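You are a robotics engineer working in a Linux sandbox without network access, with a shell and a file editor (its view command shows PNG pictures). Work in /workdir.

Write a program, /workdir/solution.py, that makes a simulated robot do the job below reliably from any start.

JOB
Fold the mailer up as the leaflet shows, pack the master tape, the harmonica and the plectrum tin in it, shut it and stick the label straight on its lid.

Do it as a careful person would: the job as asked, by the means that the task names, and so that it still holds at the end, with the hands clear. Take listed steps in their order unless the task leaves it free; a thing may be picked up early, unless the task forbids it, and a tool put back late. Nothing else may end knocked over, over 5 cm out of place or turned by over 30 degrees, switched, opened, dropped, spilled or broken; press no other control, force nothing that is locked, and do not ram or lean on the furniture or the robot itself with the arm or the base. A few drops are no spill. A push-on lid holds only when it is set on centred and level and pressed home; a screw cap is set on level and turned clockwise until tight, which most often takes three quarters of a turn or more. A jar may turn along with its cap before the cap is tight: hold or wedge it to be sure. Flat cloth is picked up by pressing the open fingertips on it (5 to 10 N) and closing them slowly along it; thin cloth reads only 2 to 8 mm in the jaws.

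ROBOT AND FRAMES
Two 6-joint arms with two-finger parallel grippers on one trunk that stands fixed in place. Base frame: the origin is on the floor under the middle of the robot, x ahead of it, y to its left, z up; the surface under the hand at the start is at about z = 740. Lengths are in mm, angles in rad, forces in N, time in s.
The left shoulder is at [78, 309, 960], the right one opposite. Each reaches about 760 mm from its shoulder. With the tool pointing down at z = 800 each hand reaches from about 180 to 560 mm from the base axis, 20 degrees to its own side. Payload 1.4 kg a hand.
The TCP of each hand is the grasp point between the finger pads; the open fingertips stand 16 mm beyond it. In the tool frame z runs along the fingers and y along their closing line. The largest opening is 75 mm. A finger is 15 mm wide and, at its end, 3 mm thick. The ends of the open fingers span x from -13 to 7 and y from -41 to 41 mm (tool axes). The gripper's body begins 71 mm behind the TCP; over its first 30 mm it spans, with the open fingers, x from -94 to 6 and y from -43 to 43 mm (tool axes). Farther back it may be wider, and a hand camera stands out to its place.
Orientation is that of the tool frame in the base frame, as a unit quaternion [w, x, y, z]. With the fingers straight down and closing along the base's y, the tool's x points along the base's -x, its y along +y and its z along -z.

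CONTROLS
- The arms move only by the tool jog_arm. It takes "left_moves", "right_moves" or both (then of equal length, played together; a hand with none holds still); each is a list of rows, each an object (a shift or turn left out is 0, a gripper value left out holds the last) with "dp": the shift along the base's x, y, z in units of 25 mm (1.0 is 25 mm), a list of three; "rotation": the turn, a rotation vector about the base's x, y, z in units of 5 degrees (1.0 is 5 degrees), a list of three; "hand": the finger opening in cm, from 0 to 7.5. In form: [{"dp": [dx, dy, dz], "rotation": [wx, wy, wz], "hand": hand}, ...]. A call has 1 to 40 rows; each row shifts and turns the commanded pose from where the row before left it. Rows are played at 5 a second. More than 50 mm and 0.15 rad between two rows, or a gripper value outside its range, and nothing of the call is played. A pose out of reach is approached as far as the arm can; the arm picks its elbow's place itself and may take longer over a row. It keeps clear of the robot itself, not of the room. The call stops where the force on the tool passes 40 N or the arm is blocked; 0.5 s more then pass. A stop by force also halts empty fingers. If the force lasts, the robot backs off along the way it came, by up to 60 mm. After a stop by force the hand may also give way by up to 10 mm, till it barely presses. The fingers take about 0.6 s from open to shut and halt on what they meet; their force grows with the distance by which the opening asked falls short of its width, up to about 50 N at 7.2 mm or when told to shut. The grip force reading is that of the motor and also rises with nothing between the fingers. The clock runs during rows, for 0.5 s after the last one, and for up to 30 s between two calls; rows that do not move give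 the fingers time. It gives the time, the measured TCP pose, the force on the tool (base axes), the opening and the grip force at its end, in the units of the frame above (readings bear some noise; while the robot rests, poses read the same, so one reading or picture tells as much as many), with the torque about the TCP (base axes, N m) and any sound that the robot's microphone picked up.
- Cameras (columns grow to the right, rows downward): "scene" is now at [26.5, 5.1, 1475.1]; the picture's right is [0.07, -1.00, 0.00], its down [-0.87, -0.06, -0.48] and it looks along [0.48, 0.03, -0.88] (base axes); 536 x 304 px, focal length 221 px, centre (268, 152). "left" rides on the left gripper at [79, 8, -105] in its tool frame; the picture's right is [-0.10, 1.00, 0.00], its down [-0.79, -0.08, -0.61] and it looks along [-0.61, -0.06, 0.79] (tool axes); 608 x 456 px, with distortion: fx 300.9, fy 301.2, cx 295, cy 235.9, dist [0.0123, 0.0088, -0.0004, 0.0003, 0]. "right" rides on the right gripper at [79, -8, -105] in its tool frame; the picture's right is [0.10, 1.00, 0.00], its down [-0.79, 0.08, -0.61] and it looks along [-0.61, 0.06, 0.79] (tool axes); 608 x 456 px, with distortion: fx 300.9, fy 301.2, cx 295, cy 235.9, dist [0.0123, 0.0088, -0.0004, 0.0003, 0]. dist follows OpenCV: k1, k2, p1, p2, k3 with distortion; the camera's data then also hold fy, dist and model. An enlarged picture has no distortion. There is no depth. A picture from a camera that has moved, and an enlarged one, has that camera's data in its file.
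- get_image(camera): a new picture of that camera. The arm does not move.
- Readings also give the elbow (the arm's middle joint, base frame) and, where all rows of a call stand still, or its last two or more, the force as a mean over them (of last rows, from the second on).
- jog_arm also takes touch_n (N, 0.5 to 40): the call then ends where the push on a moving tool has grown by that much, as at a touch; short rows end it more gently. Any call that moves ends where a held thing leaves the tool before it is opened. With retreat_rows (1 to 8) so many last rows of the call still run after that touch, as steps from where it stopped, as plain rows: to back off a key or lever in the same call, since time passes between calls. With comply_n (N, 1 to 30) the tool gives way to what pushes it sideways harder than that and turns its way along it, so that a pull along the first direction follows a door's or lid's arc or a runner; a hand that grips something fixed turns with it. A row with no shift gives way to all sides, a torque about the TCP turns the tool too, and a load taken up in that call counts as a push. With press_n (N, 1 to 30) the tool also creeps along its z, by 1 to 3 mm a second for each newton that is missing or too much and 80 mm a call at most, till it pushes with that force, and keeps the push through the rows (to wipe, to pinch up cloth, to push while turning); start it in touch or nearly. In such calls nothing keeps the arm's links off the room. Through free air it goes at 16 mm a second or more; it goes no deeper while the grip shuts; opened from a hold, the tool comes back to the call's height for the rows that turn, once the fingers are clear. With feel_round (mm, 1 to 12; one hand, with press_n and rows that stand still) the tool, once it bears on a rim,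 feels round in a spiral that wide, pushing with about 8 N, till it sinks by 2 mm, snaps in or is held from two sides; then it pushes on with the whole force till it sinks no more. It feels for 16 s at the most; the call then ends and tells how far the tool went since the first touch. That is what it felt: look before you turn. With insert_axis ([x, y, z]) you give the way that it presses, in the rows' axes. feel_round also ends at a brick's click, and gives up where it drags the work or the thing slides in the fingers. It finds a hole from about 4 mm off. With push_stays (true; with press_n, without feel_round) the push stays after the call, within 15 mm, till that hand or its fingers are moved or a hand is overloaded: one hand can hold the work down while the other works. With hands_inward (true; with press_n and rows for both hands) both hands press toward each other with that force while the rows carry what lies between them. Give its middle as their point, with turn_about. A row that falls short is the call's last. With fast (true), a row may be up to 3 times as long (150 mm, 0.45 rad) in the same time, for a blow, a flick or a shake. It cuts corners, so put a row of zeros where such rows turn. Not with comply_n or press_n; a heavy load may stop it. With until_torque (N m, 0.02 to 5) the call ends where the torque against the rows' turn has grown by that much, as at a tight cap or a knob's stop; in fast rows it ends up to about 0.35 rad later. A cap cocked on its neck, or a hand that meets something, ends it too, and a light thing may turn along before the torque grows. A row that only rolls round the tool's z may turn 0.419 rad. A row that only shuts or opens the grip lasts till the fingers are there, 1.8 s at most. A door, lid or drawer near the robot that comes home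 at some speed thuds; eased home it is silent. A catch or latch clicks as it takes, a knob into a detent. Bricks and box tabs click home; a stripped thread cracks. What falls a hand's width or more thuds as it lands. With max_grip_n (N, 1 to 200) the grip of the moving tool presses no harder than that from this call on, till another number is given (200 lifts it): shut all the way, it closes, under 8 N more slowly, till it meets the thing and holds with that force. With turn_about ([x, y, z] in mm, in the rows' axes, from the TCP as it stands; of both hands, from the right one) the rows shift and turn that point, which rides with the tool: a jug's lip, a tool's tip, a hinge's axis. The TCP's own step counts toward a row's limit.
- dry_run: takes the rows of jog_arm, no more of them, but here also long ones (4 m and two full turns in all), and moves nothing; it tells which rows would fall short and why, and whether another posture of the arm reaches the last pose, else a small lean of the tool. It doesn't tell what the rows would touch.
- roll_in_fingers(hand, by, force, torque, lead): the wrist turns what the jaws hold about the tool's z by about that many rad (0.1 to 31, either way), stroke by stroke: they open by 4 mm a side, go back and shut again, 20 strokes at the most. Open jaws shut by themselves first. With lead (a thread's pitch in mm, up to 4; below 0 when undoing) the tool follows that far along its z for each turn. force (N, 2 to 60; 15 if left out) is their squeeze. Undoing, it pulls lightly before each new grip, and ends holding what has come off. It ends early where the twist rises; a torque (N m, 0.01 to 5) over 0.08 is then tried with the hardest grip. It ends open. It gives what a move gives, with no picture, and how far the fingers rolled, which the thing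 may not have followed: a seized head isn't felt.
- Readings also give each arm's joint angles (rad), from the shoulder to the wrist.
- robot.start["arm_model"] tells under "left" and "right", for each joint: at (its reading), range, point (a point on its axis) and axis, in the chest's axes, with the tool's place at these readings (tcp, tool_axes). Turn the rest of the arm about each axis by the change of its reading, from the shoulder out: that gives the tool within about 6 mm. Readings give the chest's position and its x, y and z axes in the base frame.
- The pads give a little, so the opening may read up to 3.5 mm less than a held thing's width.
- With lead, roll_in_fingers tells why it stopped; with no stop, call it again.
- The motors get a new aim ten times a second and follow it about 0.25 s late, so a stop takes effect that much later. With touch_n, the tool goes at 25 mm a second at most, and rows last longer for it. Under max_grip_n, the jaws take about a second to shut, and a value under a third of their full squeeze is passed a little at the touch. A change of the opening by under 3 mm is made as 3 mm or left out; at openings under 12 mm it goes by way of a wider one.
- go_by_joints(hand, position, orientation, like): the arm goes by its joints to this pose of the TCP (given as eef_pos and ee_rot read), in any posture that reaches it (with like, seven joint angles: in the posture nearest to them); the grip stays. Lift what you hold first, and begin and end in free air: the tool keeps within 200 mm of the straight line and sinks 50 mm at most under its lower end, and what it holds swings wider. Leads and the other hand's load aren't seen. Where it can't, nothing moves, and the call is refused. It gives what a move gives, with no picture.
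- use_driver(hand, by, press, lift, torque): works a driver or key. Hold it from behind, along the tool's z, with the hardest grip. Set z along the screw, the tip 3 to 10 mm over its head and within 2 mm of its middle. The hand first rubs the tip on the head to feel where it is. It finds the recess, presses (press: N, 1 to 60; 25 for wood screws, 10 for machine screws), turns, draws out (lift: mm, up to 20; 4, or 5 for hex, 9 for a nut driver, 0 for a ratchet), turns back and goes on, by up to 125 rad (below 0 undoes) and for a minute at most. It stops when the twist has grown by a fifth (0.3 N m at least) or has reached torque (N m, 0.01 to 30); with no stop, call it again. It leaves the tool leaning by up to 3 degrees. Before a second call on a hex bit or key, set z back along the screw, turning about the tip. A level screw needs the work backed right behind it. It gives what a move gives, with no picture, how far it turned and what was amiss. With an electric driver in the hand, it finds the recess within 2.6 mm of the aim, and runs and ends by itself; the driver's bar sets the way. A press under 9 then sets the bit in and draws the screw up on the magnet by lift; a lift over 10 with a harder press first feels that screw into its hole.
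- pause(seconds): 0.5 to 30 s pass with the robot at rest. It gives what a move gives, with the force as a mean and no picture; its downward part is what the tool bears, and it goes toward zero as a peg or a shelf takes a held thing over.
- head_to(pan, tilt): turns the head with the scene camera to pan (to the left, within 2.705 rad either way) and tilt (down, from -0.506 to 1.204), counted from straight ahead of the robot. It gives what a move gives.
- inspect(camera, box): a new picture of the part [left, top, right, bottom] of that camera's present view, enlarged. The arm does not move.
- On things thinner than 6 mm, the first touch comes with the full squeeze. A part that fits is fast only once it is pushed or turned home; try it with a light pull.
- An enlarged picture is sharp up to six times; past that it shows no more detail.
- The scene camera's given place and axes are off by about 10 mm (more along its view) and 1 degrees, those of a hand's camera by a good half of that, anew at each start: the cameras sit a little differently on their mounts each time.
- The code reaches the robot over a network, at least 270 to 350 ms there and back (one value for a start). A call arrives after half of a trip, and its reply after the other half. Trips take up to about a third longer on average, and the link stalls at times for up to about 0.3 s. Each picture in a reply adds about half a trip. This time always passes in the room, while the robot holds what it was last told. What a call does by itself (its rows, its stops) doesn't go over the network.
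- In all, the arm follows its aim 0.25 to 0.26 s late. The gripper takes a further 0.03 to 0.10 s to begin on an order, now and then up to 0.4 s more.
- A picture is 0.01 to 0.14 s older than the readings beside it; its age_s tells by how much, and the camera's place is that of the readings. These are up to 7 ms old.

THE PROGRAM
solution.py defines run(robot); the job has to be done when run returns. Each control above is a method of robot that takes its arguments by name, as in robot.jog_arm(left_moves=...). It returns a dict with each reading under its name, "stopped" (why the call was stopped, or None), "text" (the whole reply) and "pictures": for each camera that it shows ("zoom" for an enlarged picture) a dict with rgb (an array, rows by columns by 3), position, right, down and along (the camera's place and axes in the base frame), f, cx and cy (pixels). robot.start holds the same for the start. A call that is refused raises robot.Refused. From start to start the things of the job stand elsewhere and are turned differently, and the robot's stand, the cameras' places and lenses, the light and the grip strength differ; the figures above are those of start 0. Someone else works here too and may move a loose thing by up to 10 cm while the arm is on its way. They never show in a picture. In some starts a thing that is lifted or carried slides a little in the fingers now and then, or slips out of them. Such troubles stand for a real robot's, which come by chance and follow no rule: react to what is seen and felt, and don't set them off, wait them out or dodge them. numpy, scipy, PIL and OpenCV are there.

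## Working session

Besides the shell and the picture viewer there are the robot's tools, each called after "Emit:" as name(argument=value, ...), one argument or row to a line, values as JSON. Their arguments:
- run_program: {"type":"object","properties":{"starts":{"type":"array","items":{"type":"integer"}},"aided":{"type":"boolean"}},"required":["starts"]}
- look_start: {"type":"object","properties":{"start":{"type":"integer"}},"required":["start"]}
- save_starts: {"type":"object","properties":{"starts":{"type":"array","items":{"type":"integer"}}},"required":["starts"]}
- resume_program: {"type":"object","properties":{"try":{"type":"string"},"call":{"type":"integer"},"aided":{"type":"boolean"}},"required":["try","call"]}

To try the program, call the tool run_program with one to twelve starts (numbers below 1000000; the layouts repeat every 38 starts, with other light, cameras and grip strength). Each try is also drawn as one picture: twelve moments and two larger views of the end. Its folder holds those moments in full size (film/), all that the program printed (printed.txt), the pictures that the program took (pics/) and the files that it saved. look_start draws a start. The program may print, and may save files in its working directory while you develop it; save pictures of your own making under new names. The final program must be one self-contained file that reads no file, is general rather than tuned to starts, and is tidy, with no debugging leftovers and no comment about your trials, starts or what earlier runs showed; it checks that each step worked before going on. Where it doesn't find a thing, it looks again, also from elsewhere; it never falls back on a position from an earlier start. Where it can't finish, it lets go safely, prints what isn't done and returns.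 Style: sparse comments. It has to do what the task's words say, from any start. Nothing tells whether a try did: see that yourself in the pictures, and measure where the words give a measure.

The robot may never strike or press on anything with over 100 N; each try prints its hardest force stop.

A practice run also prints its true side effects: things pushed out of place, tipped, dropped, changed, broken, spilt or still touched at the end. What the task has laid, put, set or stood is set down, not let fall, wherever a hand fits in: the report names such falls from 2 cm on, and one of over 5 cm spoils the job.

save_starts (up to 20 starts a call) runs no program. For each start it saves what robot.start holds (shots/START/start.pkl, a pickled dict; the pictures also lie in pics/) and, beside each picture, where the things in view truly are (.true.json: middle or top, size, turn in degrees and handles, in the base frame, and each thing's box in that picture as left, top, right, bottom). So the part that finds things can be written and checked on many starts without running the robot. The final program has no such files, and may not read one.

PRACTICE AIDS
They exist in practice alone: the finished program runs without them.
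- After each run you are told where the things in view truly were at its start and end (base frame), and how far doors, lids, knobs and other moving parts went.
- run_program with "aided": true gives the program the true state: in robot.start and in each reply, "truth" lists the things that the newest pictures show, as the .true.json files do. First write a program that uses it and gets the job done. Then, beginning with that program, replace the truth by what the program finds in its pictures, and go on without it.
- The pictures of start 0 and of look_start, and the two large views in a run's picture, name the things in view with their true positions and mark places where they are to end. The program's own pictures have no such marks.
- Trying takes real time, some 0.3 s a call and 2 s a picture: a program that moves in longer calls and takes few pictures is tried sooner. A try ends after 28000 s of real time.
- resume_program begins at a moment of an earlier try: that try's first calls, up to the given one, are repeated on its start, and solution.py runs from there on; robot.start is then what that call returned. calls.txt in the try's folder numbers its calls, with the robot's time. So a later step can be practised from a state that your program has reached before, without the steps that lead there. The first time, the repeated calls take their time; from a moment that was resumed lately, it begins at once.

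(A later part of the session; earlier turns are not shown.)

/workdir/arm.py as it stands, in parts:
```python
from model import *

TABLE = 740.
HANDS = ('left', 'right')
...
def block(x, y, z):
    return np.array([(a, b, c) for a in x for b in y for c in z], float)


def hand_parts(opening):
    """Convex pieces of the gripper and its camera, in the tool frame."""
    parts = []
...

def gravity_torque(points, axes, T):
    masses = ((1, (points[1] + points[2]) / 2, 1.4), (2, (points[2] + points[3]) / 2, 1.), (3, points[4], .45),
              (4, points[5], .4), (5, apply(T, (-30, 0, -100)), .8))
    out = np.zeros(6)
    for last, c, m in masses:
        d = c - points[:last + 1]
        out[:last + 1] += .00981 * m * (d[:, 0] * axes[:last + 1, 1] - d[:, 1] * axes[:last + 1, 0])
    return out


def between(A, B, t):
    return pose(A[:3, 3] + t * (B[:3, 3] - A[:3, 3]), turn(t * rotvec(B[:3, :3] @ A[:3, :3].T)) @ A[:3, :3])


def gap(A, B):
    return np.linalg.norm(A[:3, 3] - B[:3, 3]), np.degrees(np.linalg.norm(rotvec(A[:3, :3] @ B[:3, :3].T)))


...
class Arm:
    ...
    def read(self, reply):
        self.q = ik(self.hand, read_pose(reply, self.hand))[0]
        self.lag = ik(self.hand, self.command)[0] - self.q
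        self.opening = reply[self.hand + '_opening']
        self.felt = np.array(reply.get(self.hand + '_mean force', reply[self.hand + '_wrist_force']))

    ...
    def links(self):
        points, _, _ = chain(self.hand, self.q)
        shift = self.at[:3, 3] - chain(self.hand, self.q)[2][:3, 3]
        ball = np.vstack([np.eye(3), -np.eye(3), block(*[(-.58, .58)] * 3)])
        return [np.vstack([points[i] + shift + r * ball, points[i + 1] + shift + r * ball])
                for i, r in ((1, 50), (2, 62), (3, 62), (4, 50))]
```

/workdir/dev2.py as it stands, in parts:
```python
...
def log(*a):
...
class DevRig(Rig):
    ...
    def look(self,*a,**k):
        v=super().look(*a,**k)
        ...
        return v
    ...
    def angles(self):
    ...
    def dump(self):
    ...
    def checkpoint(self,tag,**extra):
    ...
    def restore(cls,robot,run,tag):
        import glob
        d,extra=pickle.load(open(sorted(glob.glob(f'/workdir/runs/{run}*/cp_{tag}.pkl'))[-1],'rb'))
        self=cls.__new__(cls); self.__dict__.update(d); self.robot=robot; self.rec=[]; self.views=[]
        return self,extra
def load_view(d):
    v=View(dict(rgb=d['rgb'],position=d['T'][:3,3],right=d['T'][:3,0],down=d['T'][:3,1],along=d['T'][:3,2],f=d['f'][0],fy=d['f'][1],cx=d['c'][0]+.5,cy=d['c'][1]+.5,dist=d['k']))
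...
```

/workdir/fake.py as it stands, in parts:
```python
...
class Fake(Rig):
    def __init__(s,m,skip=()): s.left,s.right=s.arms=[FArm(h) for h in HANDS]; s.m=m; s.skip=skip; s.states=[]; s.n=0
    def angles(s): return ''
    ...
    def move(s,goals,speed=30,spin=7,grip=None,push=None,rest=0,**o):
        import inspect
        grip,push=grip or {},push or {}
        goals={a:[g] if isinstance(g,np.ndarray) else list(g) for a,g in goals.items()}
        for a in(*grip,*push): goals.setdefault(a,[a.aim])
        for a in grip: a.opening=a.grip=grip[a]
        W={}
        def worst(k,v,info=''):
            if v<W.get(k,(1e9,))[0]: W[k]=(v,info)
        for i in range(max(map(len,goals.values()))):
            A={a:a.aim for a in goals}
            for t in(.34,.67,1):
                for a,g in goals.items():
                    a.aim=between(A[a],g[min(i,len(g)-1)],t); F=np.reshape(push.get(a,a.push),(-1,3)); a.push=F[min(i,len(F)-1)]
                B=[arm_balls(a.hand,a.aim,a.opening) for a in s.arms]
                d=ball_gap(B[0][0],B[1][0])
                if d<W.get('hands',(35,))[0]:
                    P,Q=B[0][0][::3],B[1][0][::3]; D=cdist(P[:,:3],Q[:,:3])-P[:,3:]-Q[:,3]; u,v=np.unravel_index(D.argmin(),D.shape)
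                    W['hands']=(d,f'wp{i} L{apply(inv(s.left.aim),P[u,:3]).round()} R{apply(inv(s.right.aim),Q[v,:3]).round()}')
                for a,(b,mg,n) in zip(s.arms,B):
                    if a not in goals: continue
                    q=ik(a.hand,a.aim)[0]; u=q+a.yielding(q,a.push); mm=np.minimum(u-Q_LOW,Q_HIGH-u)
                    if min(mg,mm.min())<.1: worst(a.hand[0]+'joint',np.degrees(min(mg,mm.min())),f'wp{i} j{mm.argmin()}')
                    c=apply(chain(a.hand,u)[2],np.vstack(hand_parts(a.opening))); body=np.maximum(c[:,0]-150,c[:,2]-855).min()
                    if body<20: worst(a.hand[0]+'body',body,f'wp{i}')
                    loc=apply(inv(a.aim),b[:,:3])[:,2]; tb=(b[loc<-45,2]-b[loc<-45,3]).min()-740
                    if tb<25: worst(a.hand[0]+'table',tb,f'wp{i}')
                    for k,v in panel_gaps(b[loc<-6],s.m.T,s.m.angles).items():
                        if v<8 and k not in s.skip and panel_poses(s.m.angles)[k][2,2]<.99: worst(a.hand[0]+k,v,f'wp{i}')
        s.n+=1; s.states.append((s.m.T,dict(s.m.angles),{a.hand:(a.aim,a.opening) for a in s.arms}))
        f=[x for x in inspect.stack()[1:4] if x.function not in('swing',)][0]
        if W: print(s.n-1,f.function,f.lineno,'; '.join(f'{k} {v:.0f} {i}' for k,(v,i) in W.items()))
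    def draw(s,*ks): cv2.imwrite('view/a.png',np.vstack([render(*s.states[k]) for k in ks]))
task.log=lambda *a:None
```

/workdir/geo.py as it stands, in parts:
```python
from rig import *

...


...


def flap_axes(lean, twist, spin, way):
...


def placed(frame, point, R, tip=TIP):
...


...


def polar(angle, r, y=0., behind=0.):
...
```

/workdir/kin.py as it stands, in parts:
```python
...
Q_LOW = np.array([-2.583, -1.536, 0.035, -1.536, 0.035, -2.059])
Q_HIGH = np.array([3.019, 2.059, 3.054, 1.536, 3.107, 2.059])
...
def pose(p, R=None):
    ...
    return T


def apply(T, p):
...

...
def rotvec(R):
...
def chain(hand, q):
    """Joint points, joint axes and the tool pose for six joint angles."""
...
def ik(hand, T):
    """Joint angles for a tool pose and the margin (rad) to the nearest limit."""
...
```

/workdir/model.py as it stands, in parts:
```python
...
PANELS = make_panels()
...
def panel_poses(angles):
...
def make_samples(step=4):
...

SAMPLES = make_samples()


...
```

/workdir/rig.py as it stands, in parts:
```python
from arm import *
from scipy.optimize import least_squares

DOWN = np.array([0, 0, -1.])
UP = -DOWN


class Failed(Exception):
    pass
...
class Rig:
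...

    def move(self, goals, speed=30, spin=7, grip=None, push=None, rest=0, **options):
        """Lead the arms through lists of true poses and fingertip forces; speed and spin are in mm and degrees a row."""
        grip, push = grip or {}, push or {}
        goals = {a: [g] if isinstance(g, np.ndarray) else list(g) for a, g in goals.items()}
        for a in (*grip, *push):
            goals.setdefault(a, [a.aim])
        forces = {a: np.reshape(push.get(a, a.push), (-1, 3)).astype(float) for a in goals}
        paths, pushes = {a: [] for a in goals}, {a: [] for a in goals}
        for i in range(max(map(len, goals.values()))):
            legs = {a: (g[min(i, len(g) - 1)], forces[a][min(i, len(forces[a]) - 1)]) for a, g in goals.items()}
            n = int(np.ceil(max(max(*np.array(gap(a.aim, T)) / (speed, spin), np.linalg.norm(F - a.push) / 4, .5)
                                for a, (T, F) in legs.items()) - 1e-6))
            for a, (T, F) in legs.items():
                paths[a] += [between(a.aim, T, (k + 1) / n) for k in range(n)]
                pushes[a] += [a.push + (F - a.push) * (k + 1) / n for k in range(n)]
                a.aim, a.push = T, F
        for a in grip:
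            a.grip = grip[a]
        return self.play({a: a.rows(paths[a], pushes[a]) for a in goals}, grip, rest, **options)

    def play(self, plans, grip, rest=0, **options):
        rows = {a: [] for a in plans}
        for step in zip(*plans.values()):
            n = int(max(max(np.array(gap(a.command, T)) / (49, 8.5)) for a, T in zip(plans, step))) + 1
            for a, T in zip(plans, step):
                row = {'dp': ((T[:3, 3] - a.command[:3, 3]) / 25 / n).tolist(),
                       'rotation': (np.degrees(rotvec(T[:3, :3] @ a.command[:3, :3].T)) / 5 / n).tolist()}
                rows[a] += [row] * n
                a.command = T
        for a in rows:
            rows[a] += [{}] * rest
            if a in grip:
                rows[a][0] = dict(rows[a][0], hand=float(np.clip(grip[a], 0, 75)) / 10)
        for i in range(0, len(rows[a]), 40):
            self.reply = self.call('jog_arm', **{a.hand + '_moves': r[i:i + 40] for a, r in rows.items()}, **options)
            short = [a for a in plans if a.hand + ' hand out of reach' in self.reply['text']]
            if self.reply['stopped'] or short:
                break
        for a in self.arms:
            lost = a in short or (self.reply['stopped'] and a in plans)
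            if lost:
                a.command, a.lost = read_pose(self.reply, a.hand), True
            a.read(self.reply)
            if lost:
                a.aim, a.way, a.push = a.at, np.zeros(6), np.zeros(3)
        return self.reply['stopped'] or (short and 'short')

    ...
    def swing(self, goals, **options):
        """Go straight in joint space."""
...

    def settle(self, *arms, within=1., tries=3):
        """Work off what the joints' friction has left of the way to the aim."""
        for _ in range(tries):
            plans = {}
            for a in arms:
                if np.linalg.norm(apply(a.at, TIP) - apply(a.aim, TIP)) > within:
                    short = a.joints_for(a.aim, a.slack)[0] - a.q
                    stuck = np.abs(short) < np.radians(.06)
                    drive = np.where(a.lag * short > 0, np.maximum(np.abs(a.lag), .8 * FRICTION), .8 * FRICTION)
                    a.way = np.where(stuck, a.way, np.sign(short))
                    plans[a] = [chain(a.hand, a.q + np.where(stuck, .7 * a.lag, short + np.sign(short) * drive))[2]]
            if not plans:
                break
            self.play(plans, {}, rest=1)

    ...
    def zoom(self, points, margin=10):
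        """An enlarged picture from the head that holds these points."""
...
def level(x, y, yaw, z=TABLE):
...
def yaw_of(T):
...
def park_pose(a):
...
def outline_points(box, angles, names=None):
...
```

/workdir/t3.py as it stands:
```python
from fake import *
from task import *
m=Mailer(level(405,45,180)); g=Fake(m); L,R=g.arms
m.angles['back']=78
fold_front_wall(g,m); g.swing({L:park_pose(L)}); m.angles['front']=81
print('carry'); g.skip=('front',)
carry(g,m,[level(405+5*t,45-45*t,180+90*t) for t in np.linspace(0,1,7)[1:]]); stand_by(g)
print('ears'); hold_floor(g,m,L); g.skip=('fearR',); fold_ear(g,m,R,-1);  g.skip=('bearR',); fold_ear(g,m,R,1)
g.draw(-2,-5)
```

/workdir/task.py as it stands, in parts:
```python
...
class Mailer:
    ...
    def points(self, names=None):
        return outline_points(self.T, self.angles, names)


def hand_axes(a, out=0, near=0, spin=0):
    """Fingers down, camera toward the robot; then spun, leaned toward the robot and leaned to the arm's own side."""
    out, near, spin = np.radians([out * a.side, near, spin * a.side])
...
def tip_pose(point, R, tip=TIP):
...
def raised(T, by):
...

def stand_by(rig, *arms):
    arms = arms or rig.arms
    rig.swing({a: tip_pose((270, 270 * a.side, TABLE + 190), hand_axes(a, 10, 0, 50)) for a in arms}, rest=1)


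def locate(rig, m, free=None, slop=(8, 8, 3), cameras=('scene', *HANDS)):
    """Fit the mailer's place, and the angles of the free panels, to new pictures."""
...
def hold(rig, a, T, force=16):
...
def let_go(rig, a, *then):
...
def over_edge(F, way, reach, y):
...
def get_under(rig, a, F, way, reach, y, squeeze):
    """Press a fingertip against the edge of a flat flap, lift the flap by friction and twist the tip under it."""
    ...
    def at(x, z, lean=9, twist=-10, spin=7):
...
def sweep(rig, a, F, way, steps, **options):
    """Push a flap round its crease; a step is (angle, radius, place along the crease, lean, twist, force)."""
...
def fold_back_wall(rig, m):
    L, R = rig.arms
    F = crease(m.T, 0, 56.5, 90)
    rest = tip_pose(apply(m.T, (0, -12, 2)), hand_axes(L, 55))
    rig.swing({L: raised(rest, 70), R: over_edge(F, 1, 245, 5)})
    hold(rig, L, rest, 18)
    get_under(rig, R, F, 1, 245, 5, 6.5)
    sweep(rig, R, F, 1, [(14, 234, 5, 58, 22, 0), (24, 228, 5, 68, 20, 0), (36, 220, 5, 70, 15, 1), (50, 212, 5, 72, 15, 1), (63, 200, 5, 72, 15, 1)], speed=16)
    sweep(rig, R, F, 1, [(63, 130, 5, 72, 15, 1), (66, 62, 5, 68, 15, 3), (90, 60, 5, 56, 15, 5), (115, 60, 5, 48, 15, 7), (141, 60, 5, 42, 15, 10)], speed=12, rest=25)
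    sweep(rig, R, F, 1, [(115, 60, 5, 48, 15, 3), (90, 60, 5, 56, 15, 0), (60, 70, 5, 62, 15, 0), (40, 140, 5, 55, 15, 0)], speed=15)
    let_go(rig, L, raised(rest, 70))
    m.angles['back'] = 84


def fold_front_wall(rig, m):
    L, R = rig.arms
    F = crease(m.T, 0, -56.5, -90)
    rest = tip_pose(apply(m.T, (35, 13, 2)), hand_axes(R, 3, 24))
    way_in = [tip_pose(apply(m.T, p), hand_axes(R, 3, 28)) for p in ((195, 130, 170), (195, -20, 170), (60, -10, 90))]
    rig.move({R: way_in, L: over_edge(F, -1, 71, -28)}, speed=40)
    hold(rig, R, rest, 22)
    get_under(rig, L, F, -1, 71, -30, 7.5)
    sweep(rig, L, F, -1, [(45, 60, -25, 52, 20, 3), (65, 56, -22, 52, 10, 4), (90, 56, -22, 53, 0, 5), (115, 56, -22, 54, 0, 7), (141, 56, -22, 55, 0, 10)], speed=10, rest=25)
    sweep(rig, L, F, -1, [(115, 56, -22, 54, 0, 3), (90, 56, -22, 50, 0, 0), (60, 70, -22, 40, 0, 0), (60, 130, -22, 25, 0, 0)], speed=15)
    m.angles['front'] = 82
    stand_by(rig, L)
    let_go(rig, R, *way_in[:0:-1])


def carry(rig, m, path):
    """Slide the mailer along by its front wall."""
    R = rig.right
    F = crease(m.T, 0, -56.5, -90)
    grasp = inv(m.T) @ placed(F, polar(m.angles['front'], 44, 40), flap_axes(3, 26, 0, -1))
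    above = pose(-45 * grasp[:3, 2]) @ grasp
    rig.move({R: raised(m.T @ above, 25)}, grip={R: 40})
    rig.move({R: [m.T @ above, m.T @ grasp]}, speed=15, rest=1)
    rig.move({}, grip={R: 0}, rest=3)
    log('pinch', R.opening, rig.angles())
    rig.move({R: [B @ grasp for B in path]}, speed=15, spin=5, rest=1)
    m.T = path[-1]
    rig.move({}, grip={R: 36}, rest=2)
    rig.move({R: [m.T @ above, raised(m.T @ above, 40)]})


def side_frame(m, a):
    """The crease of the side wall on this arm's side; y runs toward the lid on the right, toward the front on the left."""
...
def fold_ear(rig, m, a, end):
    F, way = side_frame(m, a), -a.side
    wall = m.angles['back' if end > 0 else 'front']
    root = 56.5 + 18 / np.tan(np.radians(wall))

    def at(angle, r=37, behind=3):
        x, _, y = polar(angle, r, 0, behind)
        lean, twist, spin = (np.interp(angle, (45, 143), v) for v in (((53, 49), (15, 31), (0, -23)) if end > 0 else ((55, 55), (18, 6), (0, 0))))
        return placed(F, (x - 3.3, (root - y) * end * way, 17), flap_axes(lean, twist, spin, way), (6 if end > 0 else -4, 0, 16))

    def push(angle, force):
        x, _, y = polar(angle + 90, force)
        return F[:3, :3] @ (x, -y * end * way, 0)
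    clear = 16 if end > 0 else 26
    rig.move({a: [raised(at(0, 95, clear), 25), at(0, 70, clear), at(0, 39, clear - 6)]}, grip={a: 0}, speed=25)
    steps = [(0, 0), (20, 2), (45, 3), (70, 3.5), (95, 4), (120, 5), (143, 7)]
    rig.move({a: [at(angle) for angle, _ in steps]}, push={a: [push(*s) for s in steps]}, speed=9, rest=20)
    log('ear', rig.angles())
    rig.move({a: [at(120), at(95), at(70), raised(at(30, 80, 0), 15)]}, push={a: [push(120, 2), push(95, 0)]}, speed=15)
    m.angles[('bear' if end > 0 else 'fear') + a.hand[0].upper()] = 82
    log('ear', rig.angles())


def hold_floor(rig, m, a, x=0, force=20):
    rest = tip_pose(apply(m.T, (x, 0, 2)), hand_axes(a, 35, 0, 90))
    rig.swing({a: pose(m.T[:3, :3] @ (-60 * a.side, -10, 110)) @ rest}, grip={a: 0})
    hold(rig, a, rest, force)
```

View /workdir/runs/031_start21/film.png

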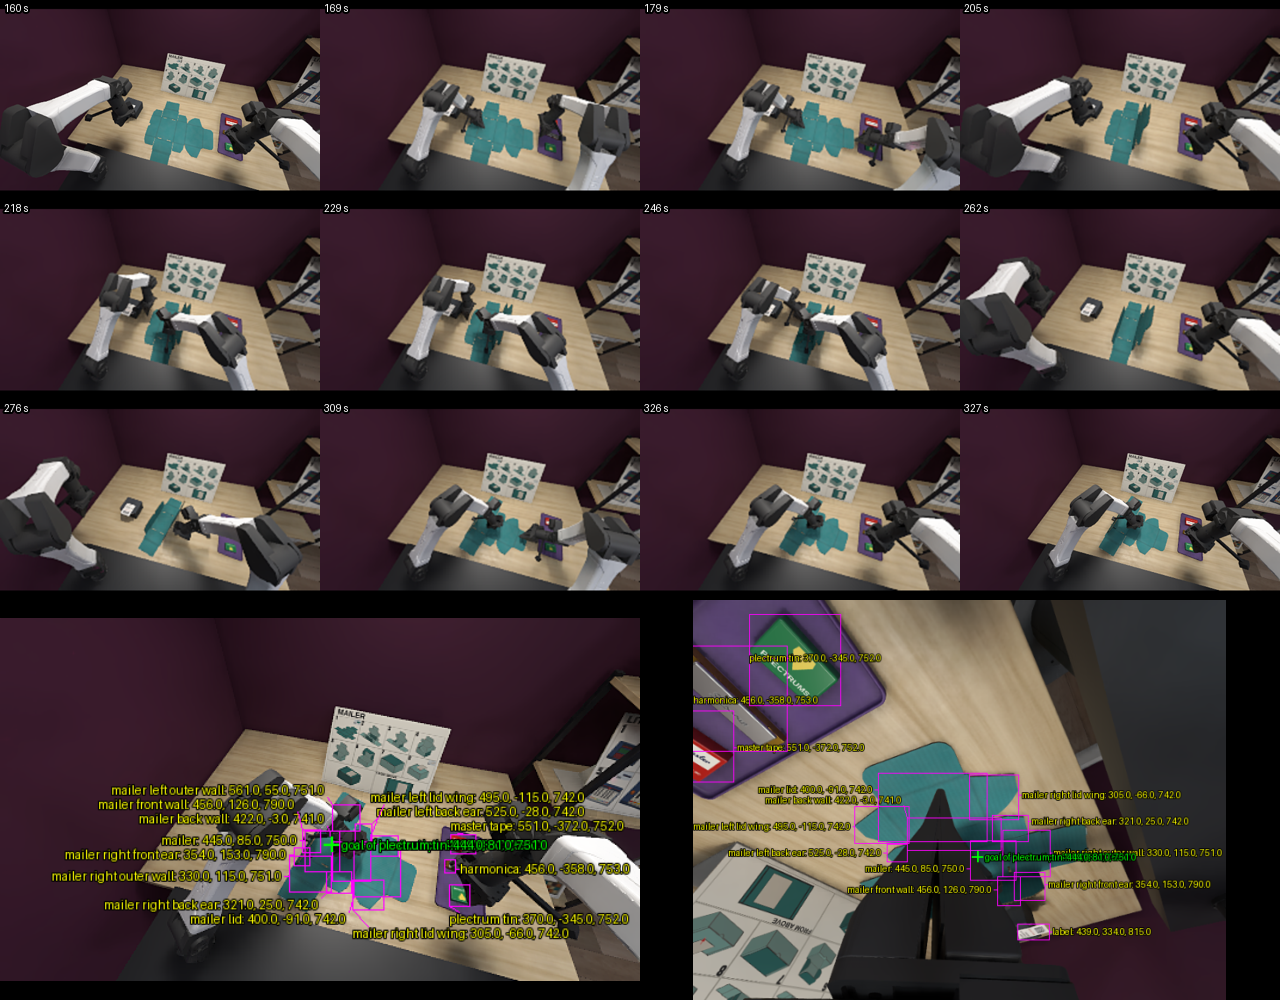

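```bash
cd /workdir; python3 - <<'E'
s=open('arm.py').read()
s=s.replace('''def gravity_torque(''','''def filled(part, step=20):
    """Points throughout a piece that is given by its eight corners."""
    p = part.reshape(2, 2, 2, 3)
    for axis in range(3):
        a, b = np.moveaxis(p, axis, 0)
        p = np.moveaxis(np.linspace(a, b, int(np.abs(b - a).max() / step) + 2), 0, axis)
    return p.reshape(-1, 3)


@lru_cache(None)
def hand_points(opening):
    return np.vstack([filled(p) for p in hand_parts(opening)])


def arm_points(hand, q, opening):
    points, _, T = chain(hand, q)
    spine = [*points[1:5], apply(T, (-44, 0, -140))]
    links = [np.linspace(a, b, n)[:, None] + r * BALL for a, b, n, r in zip(spine, spine[1:], (8, 9, 3, 3), (45, 42, 38, 33))]
    return np.vstack([apply(T, hand_points(round(opening)))] + [p.reshape(-1, 3) for p in links])


def gravity_torque(''')
s=s.replace('''    return np.array([(a, b, c) for a in x for b in y for c in z], float)
''','''    return np.array([(a, b, c) for a in x for b in y for c in z], float)


BALL = np.vstack([np.eye(3), -np.eye(3), block(*[(-.58, .58)] * 3)])
''')
s=s.replace("        ball = np.vstack([np.eye(3), -np.eye(3), block(*[(-.58, .58)] * 3)])\n","").replace("r * ball","r * BALL")
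s=s.replace("from model import *\n","from model import *\nfrom functools import lru_cache\n")
open('arm.py','w').write(s)
s=open('rig.py').read()
s=s.replace("from scipy.optimize import least_squares\n","from scipy.optimize import least_squares\nfrom scipy.spatial import cKDTree\n")
s=s.replace('''    def settle(self,''','''    def travel(self, a, goal, obstacles, opening=None, **options):
        """Go through free air, round the obstacles and the other arm."""
        other = self.arms[a is self.left]
        tree = cKDTree(np.vstack([obstacles, arm_points(other.hand, ik(other.hand, other.aim)[0], other.opening)]))
        width = max(a.opening, opening or 0)
        stops = [ik(a.hand, T)[0] for T in (a.aim, goal)]

        def room(q):
            p = arm_points(a.hand, q, width)
            return min(tree.query(p, distance_upper_bound=40)[0].min(), p[:, 2].min() - TABLE, (p[:, ::2] - BODY).max(1).min())

        def span(p, q):
            return np.linalg.norm((p - q) * LEVER)
        ends = [(q, room(q)) for q in stops]

        @lru_cache(None)
        def clear(i, j):
            way = np.linspace(stops[i], stops[j], int(span(stops[i], stops[j]) / 20) + 2)[1:-1]
            return all(room(q) > min(35, *(r - 4 + span(q, end) / 8 for end, r in ends)) for q in way)
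        route, dice = (0, 1), np.random.default_rng(0)
        while not all(clear(*sorted(leg)) for leg in zip(route, route[1:])):
            if len(stops) > 150:
                raise Failed('the %s arm found no free way' % a.hand)
            for _ in range(60):
                q = stops[0] + (stops[1] - stops[0]) * dice.random() + dice.normal(size=6) * dice.uniform(20, 130) / LEVER.clip(250)
                if min((q - Q_LOW).min(), (Q_HIGH - q).min(), q[2] - .4) > .12 and room(q) > 38:
                    stops.append(q)
            routes = sorted(((0, i, j, 1) for i in range(len(stops)) for j in range(len(stops))),
                            key=lambda r: sum(span(stops[i], stops[j]) for i, j in zip(r, r[1:])))
            route = next((r for r in routes if all(clear(*sorted(leg)) for leg in zip(r, r[1:]))), route)
        way = [q for i, j in zip(route, route[1:]) if i != j for q in np.linspace(stops[i], stops[j], int(span(stops[i], stops[j]) / 80) + 2)[1:]]
        log('travel', a.hand, route, len(stops), round(sum(span(stops[i], stops[j]) for i, j in zip(route, route[1:]))), [round(min(r, 99)) for _, r in ends])
        return self.move({a: [chain(a.hand, q)[2] for q in way]}, grip=None if opening is None else {a: opening}, **{'speed': 42, 'spin': 8, **options})

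    def settle(self,''')
s=s.replace("UP = -DOWN\n","UP = -DOWN\nBODY = np.array([155, 865.])\nLEVER = np.array([450, 450, 380, 250, 200, 100.])\n")
open('rig.py','w').write(s)

s=open('task.py').read()
s=s.replace('''        return outline_points(self.T, self.angles, names)
''','''        return outline_points(self.T, self.angles, names)

    def cloud(self):
        return np.vstack([apply(self.T @ P, CLOUDS[n]) for n, P in panel_poses(self.angles).items()])
''')
s=s.replace('''def stand_by(rig, *arms):
    arms = arms or rig.arms
    rig.swing({a: tip_pose((270, 270 * a.side, TABLE + 190), hand_axes(a, 10, 0, 50)) for a in arms}, rest=1)
''','''def go(rig, m, a, T, opening=None, **options):
    rig.travel(a, T, np.vstack([m.cloud(), rig.things]), opening, **options)


def stand_by(rig, m, *arms):
    for a in arms or rig.arms:
        go(rig, m, a, tip_pose((270, 270 * a.side, TABLE + 190), hand_axes(a, 10, 0, 50)), rest=1)
''')
s=s.replace("    rig.swing({L: raised(rest, 70), R: over_edge(F, 1, 245, 5)})\n","    go(rig, m, L, raised(rest, 70), 0)\n    go(rig, m, R, over_edge(F, 1, 245, 5), 0)\n")
s=s.replace('''    way_in = [tip_pose(apply(m.T, p), hand_axes(R, 3, 28)) for p in ((195, 130, 170), (195, -20, 170), (60, -10, 90))]
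    rig.move({R: way_in, L: over_edge(F, -1, 71, -28)}, speed=40)
''','''    over = pose(m.T[:3, :3] @ (10, -22, 60)) @ rest
    go(rig, m, L, over_edge(F, -1, 71, -28), 0)
    go(rig, m, R, over, 0)
''')
s=s.replace('''    stand_by(rig, L)
    let_go(rig, R, *way_in[:0:-1])
''','''    stand_by(rig, m, L)
    let_go(rig, R, pose(m.T[:3, :3] @ (20, -5, 95)) @ rest)
''')
s=s.replace("    rig.move({R: raised(m.T @ above, 25)}, grip={R: 40})\n    rig.move({R: [m.T @ above, m.T @ grasp]}, speed=15, rest=1)","    go(rig, m, R, m.T @ above, 40)\n    rig.move({R: m.T @ grasp}, speed=12, rest=1)")
s=s.replace("    rig.move({R: [m.T @ above, raised(m.T @ above, 40)]})","    rig.move({R: m.T @ above})")
s=s.replace("    rig.move({a: [raised(at(0, 95, clear), 25), at(0, 70, clear), at(0, 39, clear - 6)]}, grip={a: 0}, speed=25)","    go(rig, m, a, raised(at(0, 85, clear), 25), 0)\n    rig.move({a: [at(0, 70, clear), at(0, 39, clear - 6)]}, speed=15)")
s=s.replace("    rig.swing({a: pose(m.T[:3, :3] @ (-60 * a.side, -10, 110)) @ rest}, grip={a: 0})","    go(rig, m, a, pose(m.T[:3, :3] @ (-20 * a.side, -5, 60)) @ rest, 0)")
open('task.py','w').write(s)
s=open('model.py').read()
s=s.replace('''SAMPLES = make_samples()
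''','''def make_cloud(outline, step=10):
    outline = np.array(outline, 'f4')
    lo, hi = outline.min(0), outline.max(0)
    xs, ys = (np.linspace(a, b, int((b - a) / step) + 2) for a, b in zip(lo, hi))
    return np.array([(x, y, 0) for x in xs for y in ys if cv2.pointPolygonTest(outline, (float(x), float(y)), True) > -3])


SAMPLES = make_samples()
CLOUDS = {name: make_cloud(panel[3]) for name, panel in PANELS.items()}
''')
open('model.py','w').write(s)
s=open('fake.py').read()
s=s.replace("s.states=[]; s.n=0","s.states=[]; s.n=0; s.things=np.zeros((0,3))").replace("not in('swing',)","not in('swing','travel','go')").replace("stack()[1:4]","stack()[1:5]").replace("task.log=lambda *a:None","task.log=lambda *a:None\nimport rig as _r; _r.log=print")
open('fake.py','w').write(s)
s=open('dev2.py').read()
s=s.replace("self.robot=robot; self.rec=[]; self.views=[]\n        return self,extra","self.robot=robot; self.rec=[]; self.views=[]\n        if 'things' not in d: self.things=np.vstack([apply(level(482,326,-97),filled(block((-59,59),(-60,60),(0,75)),12)),apply(level(469,-356,80),filled(block((-70,70),(-150,150),(0,20)),15))])\n        return self,extra")
open('dev2.py','w').write(s)
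E
sed -i 's/stand_by(g)/stand_by(g,m)/; s/g.swing({L:park_pose(L)});/stand_by(g,m,R); go(g,m,L,park_pose(L));/' t3.py; time python3 t3.py
```

```text
travel left (0, 1) 2 542 [50, 50]
travel right (0, 14, 10, 1) 24 837 [50, 50]
9 sweep 115 hands 31 wp4 L[  2. -44. -66.] R[-94.  44. -66.]
travel left (0, 1) 2 405 [50, 50]
travel right (0, 7, 14, 1) 29 676 [36, 50]
travel left (0, 1) 2 337 [50, 50]
carry
travel right (0, 0, 4, 1) 26 809 [50, 21]
18 carry 160 rwingR -1 wp4; rlid -6 wp5; rback -1 wp4; rtuck -28 wp5; rbearR 0 wp4
travel left (0, 1) 2 337 [50, 50]
travel right (0, 1) 2 348 [20, 50]
ears
travel left (0, 1) 2 432 [50, 50]
travel right (0, 0, 10, 1) 40 557 [50, 25]
travel right (0, 0, 7, 1) 29 305 [29, 33]
real	0m31.284s
user	0m30.908s
sys	0m0.308s
```

```bash
cd /workdir; cat > solution.py <<'E'
import sys
sys.path.insert(0,'/workdir')
from dev2 import *
import task
from task import *
task.log=log
def run(robot):
    g,e=DevRig.restore(robot,'030','front'); L,R=g.arms; m=e['m']
    try:
        go(g,m,L,park_pose(L))
        x,y=m.T[:2,3]; w=yaw_of(m.T)%360
        carry(g,m,[level(x+(415-x)*t,y-y*t,w+(270-w)*t) for t in np.linspace(0,1,7)[1:]])
        stand_by(g,m); assert locate(g,m,{'back':5,'lid':5,'front':5})>.4
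        g.checkpoint('turned',m=m)
        hold_floor(g,m,L)
        fold_ear(g,m,R,-1); g.look('scene',(200,100,340,200))
        fold_ear(g,m,R,1)
        stand_by(g,m,R)
        locate(g,m,{'back':5,'lid':5,'front':5,'fearR':10,'bearR':10},cameras=('scene','right'))
        log(g.angles())
        g.checkpoint('ears',m=m)
    finally: g.dump()
E
```

```text
(no output)
```

Emit:
resume_program(
  try="030_start21",
  call=121,
  aided=true,
)

```text
start 21: the program ran to its end; ended at 337 s after 27 calls; force stops 0; side effects: post box is still touched; picture: runs/032_start21/film.png
truly, at the start (base frame, mm): mailer middle [402.0, -11.0, 741.0], turned -102.0 degrees; master tape middle [550.0, -368.0, 752.0], turned 83.0 degrees; mailer inside top [406.0, -12.0, 743.0], turned -102.0 degrees; harmonica middle [455.0, -352.0, 753.0], turned 76.0 degrees; plectrum tin middle [369.0, -336.0, 752.0], turned 86.0 degrees; label middle [439.0, 334.0, 815.0], turned -97.0 degrees; label feeder middle [476.0, 329.0, 777.0], turned -97.0 degrees; mailer left inner wall middle [443.0, 181.0, 741.0], turned to 0.0 degrees (shut 90.0, open 0.0); purple post tray middle [463.0, -353.0, 746.0], turned 80.0 degrees; mailer left wall top middle [435.0, 144.0, 741.0], turned to 0.0 degrees (shut 90.0, open 0.0); mailer left front ear middle [335.0, 111.0, 741.0], turned to -0.0 degrees (shut 90.0, open 0.0); mailer left outer wall middle [427.0, 106.0, 741.0], turned to -0.0 degrees (shut 90.0, open 0.0); mailer right inner wall middle [362.0, -203.0, 741.0], turned to 0.0 degrees (shut 90.0, open 0.0); mailer front wall middle [313.0, 8.0, 741.0], turned to 0.0 degrees (shut 90.0, open 0.0); mailer left back ear middle [513.0, 74.0, 741.0], turned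 to 0.0 degrees (shut 90.0, open 0.0)
truly, at the end (base frame, mm): mailer middle [409.0, 1.0, 741.0], turned -91.0 degrees; master tape middle [551.0, -372.0, 752.0], turned 85.0 degrees; mailer inside top [413.0, 1.0, 743.0], turned -91.0 degrees; harmonica middle [456.0, -358.0, 753.0], turned 78.0 degrees; plectrum tin middle [370.0, -345.0, 752.0], turned 88.0 degrees; label middle [439.0, 334.0, 815.0], turned -97.0 degrees; mailer front wall middle [337.0, 3.0, 773.0], turned to 63.4 degrees (shut 90.0, open 0.0); mailer back wall middle [485.0, 0.0, 771.0], turned to 56.2 degrees (shut 90.0, open 0.0); mailer right front ear middle [358.0, -73.0, 783.0], turned to 100.5 degrees (shut 90.0, open 0.0); mailer right back ear middle [462.0, -83.0, 784.0], turned to 82.6 degrees (shut 90.0, open 0.0); mailer left outer wall middle [411.0, 120.0, 742.0], turned to 0.1 degrees (shut 90.0, open 0.0); mailer left front ear middle [339.0, 108.0, 772.0], turned to -0.6 degrees (shut 90.0, open 0.0); mailer left back ear middle [487.0, 105.0, 770.0], turned to -0.8 degrees (shut 90.0, open 0.0); mailer right outer wall middle [407.0, -118.0, 742.0], turned to 0.2 degrees (shut 90.0, open 0.0); mailer left wall top middle [412.0, 159.0, 742.0], turned to -0.0 degrees (shut 90.0, open 0.0); mailer lid middle [536.0, -1.0, 846.0], turned to -0.1 degrees (shut 90.0, open 0.0)
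truly, parts that move: mailer left inner wall turns from 90 (shut) to 0 (open) degrees: 0 at the start, 0 to 0 on the way, -0 at the end; mailer left wall top turns from 90 (shut) to 0 (open) degrees: 0 at the start, 0 to 0 on the way, -0 at the end; mailer left front ear turns from 90 (shut) to 0 (open) degrees: -0 at the start, -0.7 to -0 on the way, -0.6 at the end; mailer left outer wall turns from 90 (shut) to 0 (open) degrees: -0 at the start, -0 to 0.1 on the way, 0.1 at the end; mailer right inner wall turns from 90 (shut) to 0 (open) degrees: 0 at the start, 0 to 0 on the way, -0 at the end; mailer front wall turns from 90 (shut) to 0 (open) degrees: 0 at the start, 0 to 86.8 on the way, 63.4 at the end; mailer left back ear turns from 90 (shut) to 0 (open) degrees: 0 at the start, -0.8 to 0 on the way, -0.8 at the end; mailer right front ear turns from 90 (shut) to 0 (open) degrees: -0.7 at the start, -0.7 to 172 on the way, 100.5 at the end
```

```bash
cd /workdir; cat $(ls -d runs/* | tail -1)/log.txt
```

```text
travel left (0, 1) 2 337 [50, 50]
travel right (0, 0, 4, 1) 26 840 [50, 22]
pinch 2.4 back=74.3 front=86.8 fearL=-0.7 bearR=-0.8 fearR=-0.7
travel left (0, 1) 2 337 [50, 50]
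travel right (0, 1) 2 349 [20, 50]
locate [415.6  -1.7] -91.0 {'back': 73, 'lid': -1, 'front': 81} moved [ 1.7  0.6 -1. ] sd [1.3 1.4 0.2 1.  1.6 4.8] 786 1305
CHECKPOINT turned call 133 t 288.1
travel left (0, 1) 2 439 [50, 50]
travel right (0, 0, 9, 1) 40 563 [50, 25]
  TEXT 137 right hand out of reach, approached as far as the arm can: row 17 (row 17: the arm would meet the robot's body; short by 4.0 mm and 0.017 rad)
  TEXT 138 right hand out of reach, approached as far as the arm can: row 1 (row 1: the arm would meet the robot's body; short by 9.0 mm and 0.017 rad)
ear back=71.1 front=42.7 bearL=-0.8 fearL=-0.6 bearR=-0.8 fearR=172.0 outerR=0.2
ear back=71.1 front=63.3 bearL=-0.8 fearL=-0.6 bearR=-0.8 fearR=100.5 outerR=0.2
travel right (0, 0, 21, 1) 26 309 [29, 33]
ear back=44.1 front=63.4 bearL=-0.8 fearL=-0.6 bearR=143.5 fearR=100.5 outerR=0.2
ear back=56.2 front=63.4 bearL=-0.8 fearL=-0.6 bearR=82.6 fearR=100.5 outerR=0.2
travel right (0, 1) 2 520 [31, 50]
locate [413.2  -1.4] -90.51 {'back': 60, 'lid': -5, 'front': 81, 'fearR': 82, 'bearR': 85} moved [-0.2 -2.4  0.5] sd [ 1.5  1.6  0.2  2.   3.7  3.2 10.   1.8] 529 893
back=56.2 front=63.4 bearL=-0.8 fearL=-0.6 bearR=82.6 fearR=100.5 outerR=0.2
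CHECKPOINT ears call 148 t 335.7
```

```bash
cd /workdir; python3 mont.py 032 3 520 "1:" 
```

```text
runs/032_start21 7
```

View /workdir/view/a.png

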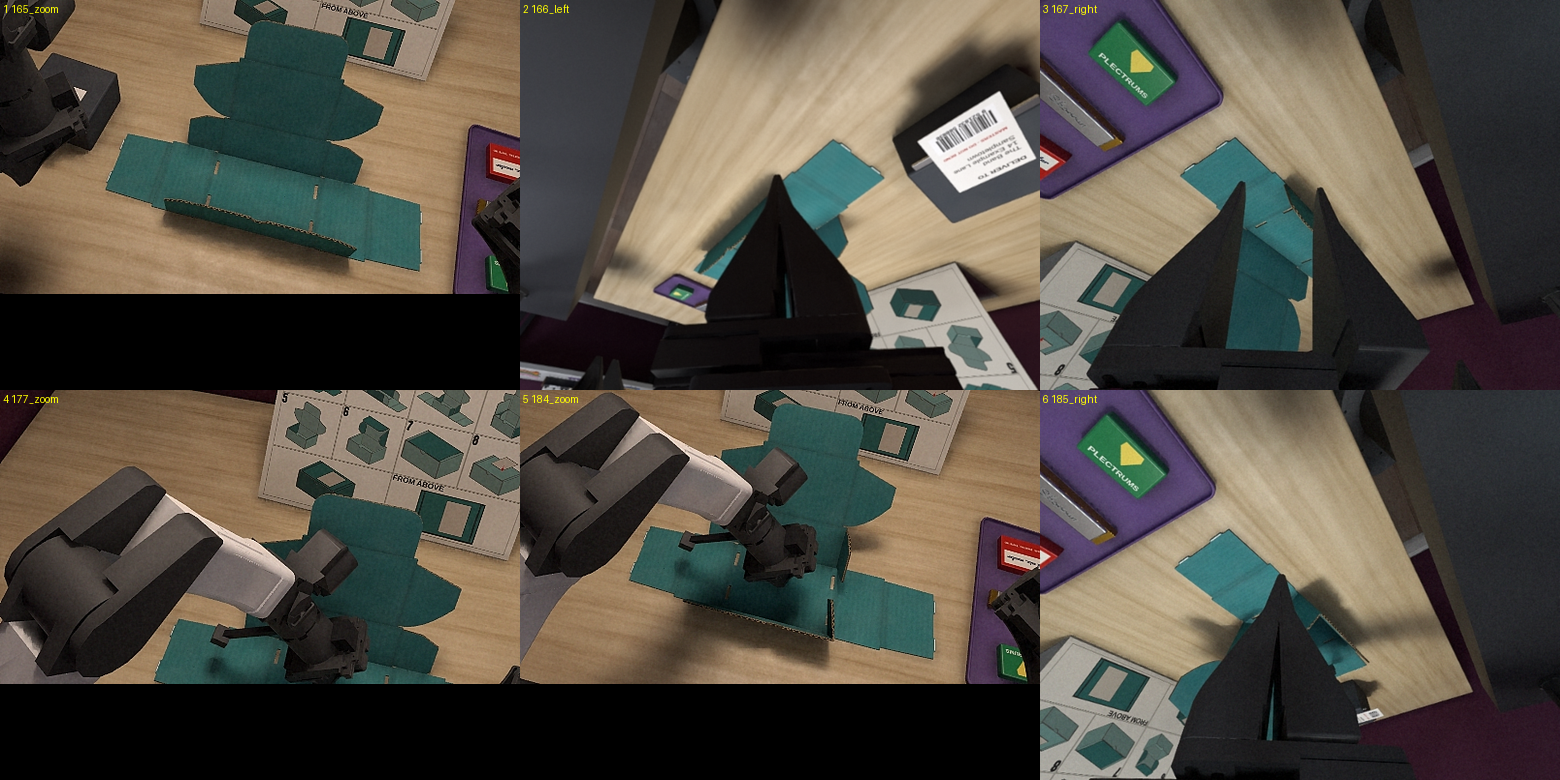

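```bash
cd /workdir; python3 - <<'E'
s=open('rig.py').read()
a=s.index('    def move(self'); b=s.index("        for i in range(0, len(rows[a]), 40):")
s=s[:a]+'''    def move(self, goals, speed=30, spin=7, grip=None, push=None, rest=0, **options):
        """Lead the arms through lists of true poses, openings and fingertip forces; speed and spin are mm and degrees a row."""
        grip, push = grip or {}, push or {}
        goals = {a: [g] if isinstance(g, np.ndarray) else list(g) for a, g in goals.items()}
        for a in (*grip, *push):
            goals.setdefault(a, [a.aim])
        forces = {a: np.reshape(push.get(a, a.push), (-1, 3)).astype(float) for a in goals}
        paths, pushes, marks = {a: [] for a in goals}, {a: [] for a in goals}, [0]
        for i in range(max(map(len, goals.values()))):
            legs = {a: (g[min(i, len(g) - 1)], forces[a][min(i, len(forces[a]) - 1)]) for a, g in goals.items()}
            n = int(np.ceil(max(max(*np.array(gap(a.aim, T)) / (speed, spin), np.linalg.norm(F - a.push) / 4, .5)
                                for a, (T, F) in legs.items()) - 1e-6))
            for a, (T, F) in legs.items():
                paths[a] += [between(a.aim, T, (k + 1) / n) for k in range(n)]
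                pushes[a] += [a.push + (F - a.push) * (k + 1) / n for k in range(n)]
                a.aim, a.push = T, F
            marks.append(marks[-1] + n)
        openings = {a: np.interp(range(marks[-1] + 1), marks, [a.grip, *g]) if np.ndim(g) else [g] for a, g in grip.items()}
        for a in grip:
            a.grip = openings[a][-1]
        return self.play({a: a.rows(paths[a], pushes[a]) for a in goals}, openings, max(rest, any(map(np.ndim, grip.values()))), **options)

    def play(self, plans, openings, rest=0, **options):
        rows, firsts = {a: [] for a in plans}, [0]
        for step in zip(*plans.values()):
            n = int(max(max(np.array(gap(a.command, T)) / (49, 8.5)) for a, T in zip(plans, step))) + 1
            firsts.append(firsts[-1] + n)
            for a, T in zip(plans, step):
                row = {'dp': ((T[:3, 3] - a.command[:3, 3]) / 25 / n).tolist(),
                       'rotation': (np.degrees(rotvec(T[:3, :3] @ a.command[:3, :3].T)) / 5 / n).tolist()}
                rows[a] += [row] * n
                a.command = T
        for a in rows:
            rows[a] += [{}] * rest
            for i, width in zip(firsts, openings.get(a, ())):
                rows[a][i] = dict(rows[a][i], hand=float(np.clip(width, 0, 75)) / 10)
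'''+s[b:]
open('rig.py','w').write(s)
s=open('fake.py').read()
s=s.replace("        for a in grip: a.opening=a.grip=grip[a]\n","        for a in grip:\n            if not np.ndim(grip[a]): a.opening=a.grip=grip[a]\n")
s=s.replace("            A={a:a.aim for a in goals}\n","            A={a:a.aim for a in goals}; O={a:a.opening for a in goals}\n")
s=s.replace("                B=[arm_balls","                    if np.ndim(grip.get(a,0)): a.opening=a.grip=O[a]+t*(grip[a][i]-O[a])\n                B=[arm_balls")
open('fake.py','w').write(s)
s=open('task.py').read()
s=s.replace("steps = [(0, 0), (20, 2), (45, 3), (70, 3.5), (95, 4), (120, 5), (143, 7)]","steps = [(0, 0), (20, 1), (45, 1.6), (70, 1.8), (95, 2), (120, 2.2), (146, 2.5)]")
s=s.replace("push={a: [push(120, 2), push(95, 0)]}","push={a: [push(120, 1), push(95, 0)]}")
a=s.index('def hold_floor')
s=s[:a]+'''def hold_floor(rig, m, a, x=-42, force=20):
    rest = tip_pose(apply(m.T, (x * a.side, -4, 2)), hand_axes(a, 36, 0, 90))
    go(rig, m, a, pose(m.T[:3, :3] @ (-20 * a.side, -5, 60)) @ rest, 0)
    hold(rig, a, rest, force)


def roll_side_wall(rig, m, a):
    F, way = side_frame(m, a), -a.side
    y = -8 * way
    go(rig, m, a, over_edge(F, way, 145.4, 0), 0)
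    get_under(rig, a, F, way, 145.4, 0, 6.5)
    sweep(rig, a, F, way, [(28, 134, 0, 58, 22, .5), (48, 128, y, 62, 20, .8), (70, 124, y, 60, 18, 1), (92, 121, y, 54, 18, 1.2)], speed=14)

    def jaws(angle, lean, opening, r=50):
        """The inner fingertip on the inner wall, which has turned by this angle from the upright."""
        top = polar(90, 71) + polar(90 + angle / 2, 6.8)
        return placed(F, top + polar(90 + angle, r, y, 1.5), flap_axes(lean, 18, 0, way), (1, way * opening / 2, 16))
    steps = [(25, 50, 25), (45, 44, 55), (70, 34, 70), (90, 25, 68), (112, 17, 58), (135, 10, 46), (158, 4, 29), (178, 0, 11)]
    for part in (steps[:2], steps[2:4], steps[4:6], steps[6:]):
        rig.move({a: [jaws(*s) for s in part]}, grip={a: [s[2] for s in part]},
                 push={a: [DOWN * np.interp(s[0], (45, 90, 135, 178), (1, 2, 2, 0)) for s in part]}, speed=7, spin=4)
        log('roll', part[-1], a.opening, rig.angles())
        rig.zoom(m.points(['floor', 'front', 'back']))
    rig.move({}, grip={a: 0}, rest=4)
    log('squeezed', a.opening, rig.angles())
    n = a.hand[0].upper()
    m.angles.update({k + n: 90 for k in ('outer', 'top', 'inner', 'fear', 'bear')})
'''
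open('task.py','w').write(s)
E
cat > t3.py <<'E'
from fake import *
from task import *
m=Mailer(level(415,0,-90)); g=Fake(m); L,R=g.arms; g.zoom=lambda *a:0
m.angles=dict(back=76,front=81)
hold_floor(g,m,L); g.skip=('fearR',); fold_ear(g,m,R,-1);  g.skip=('bearR',); fold_ear(g,m,R,1); g.skip=('bearR','fearR')
roll_side_wall(g,m,R)
for k,(o,t) in zip((-5,-4,-3),((90,22),(90,45),(90,67))): g.states[k][1].update(outerR=o,topR=t,innerR=t)
g.draw(-5,-4,-3)
E
python3 t3.py
```

```text
travel left (0, 1) 2 389 [50, 50]
travel right (0, 1) 2 545 [50, 31]
travel right (0, 0, 25, 1) 30 309 [29, 33]
travel right (0, 0, 13, 1) 29 409 [31, 50]
20 roll_side_wall 214 hands 29 wp1 L[-93. -20. -51.] R[  1.  53. -51.]
21 roll_side_wall 214 hands 33 wp0 L[-93. -12. -51.] R[-13.  48. -54.]
```

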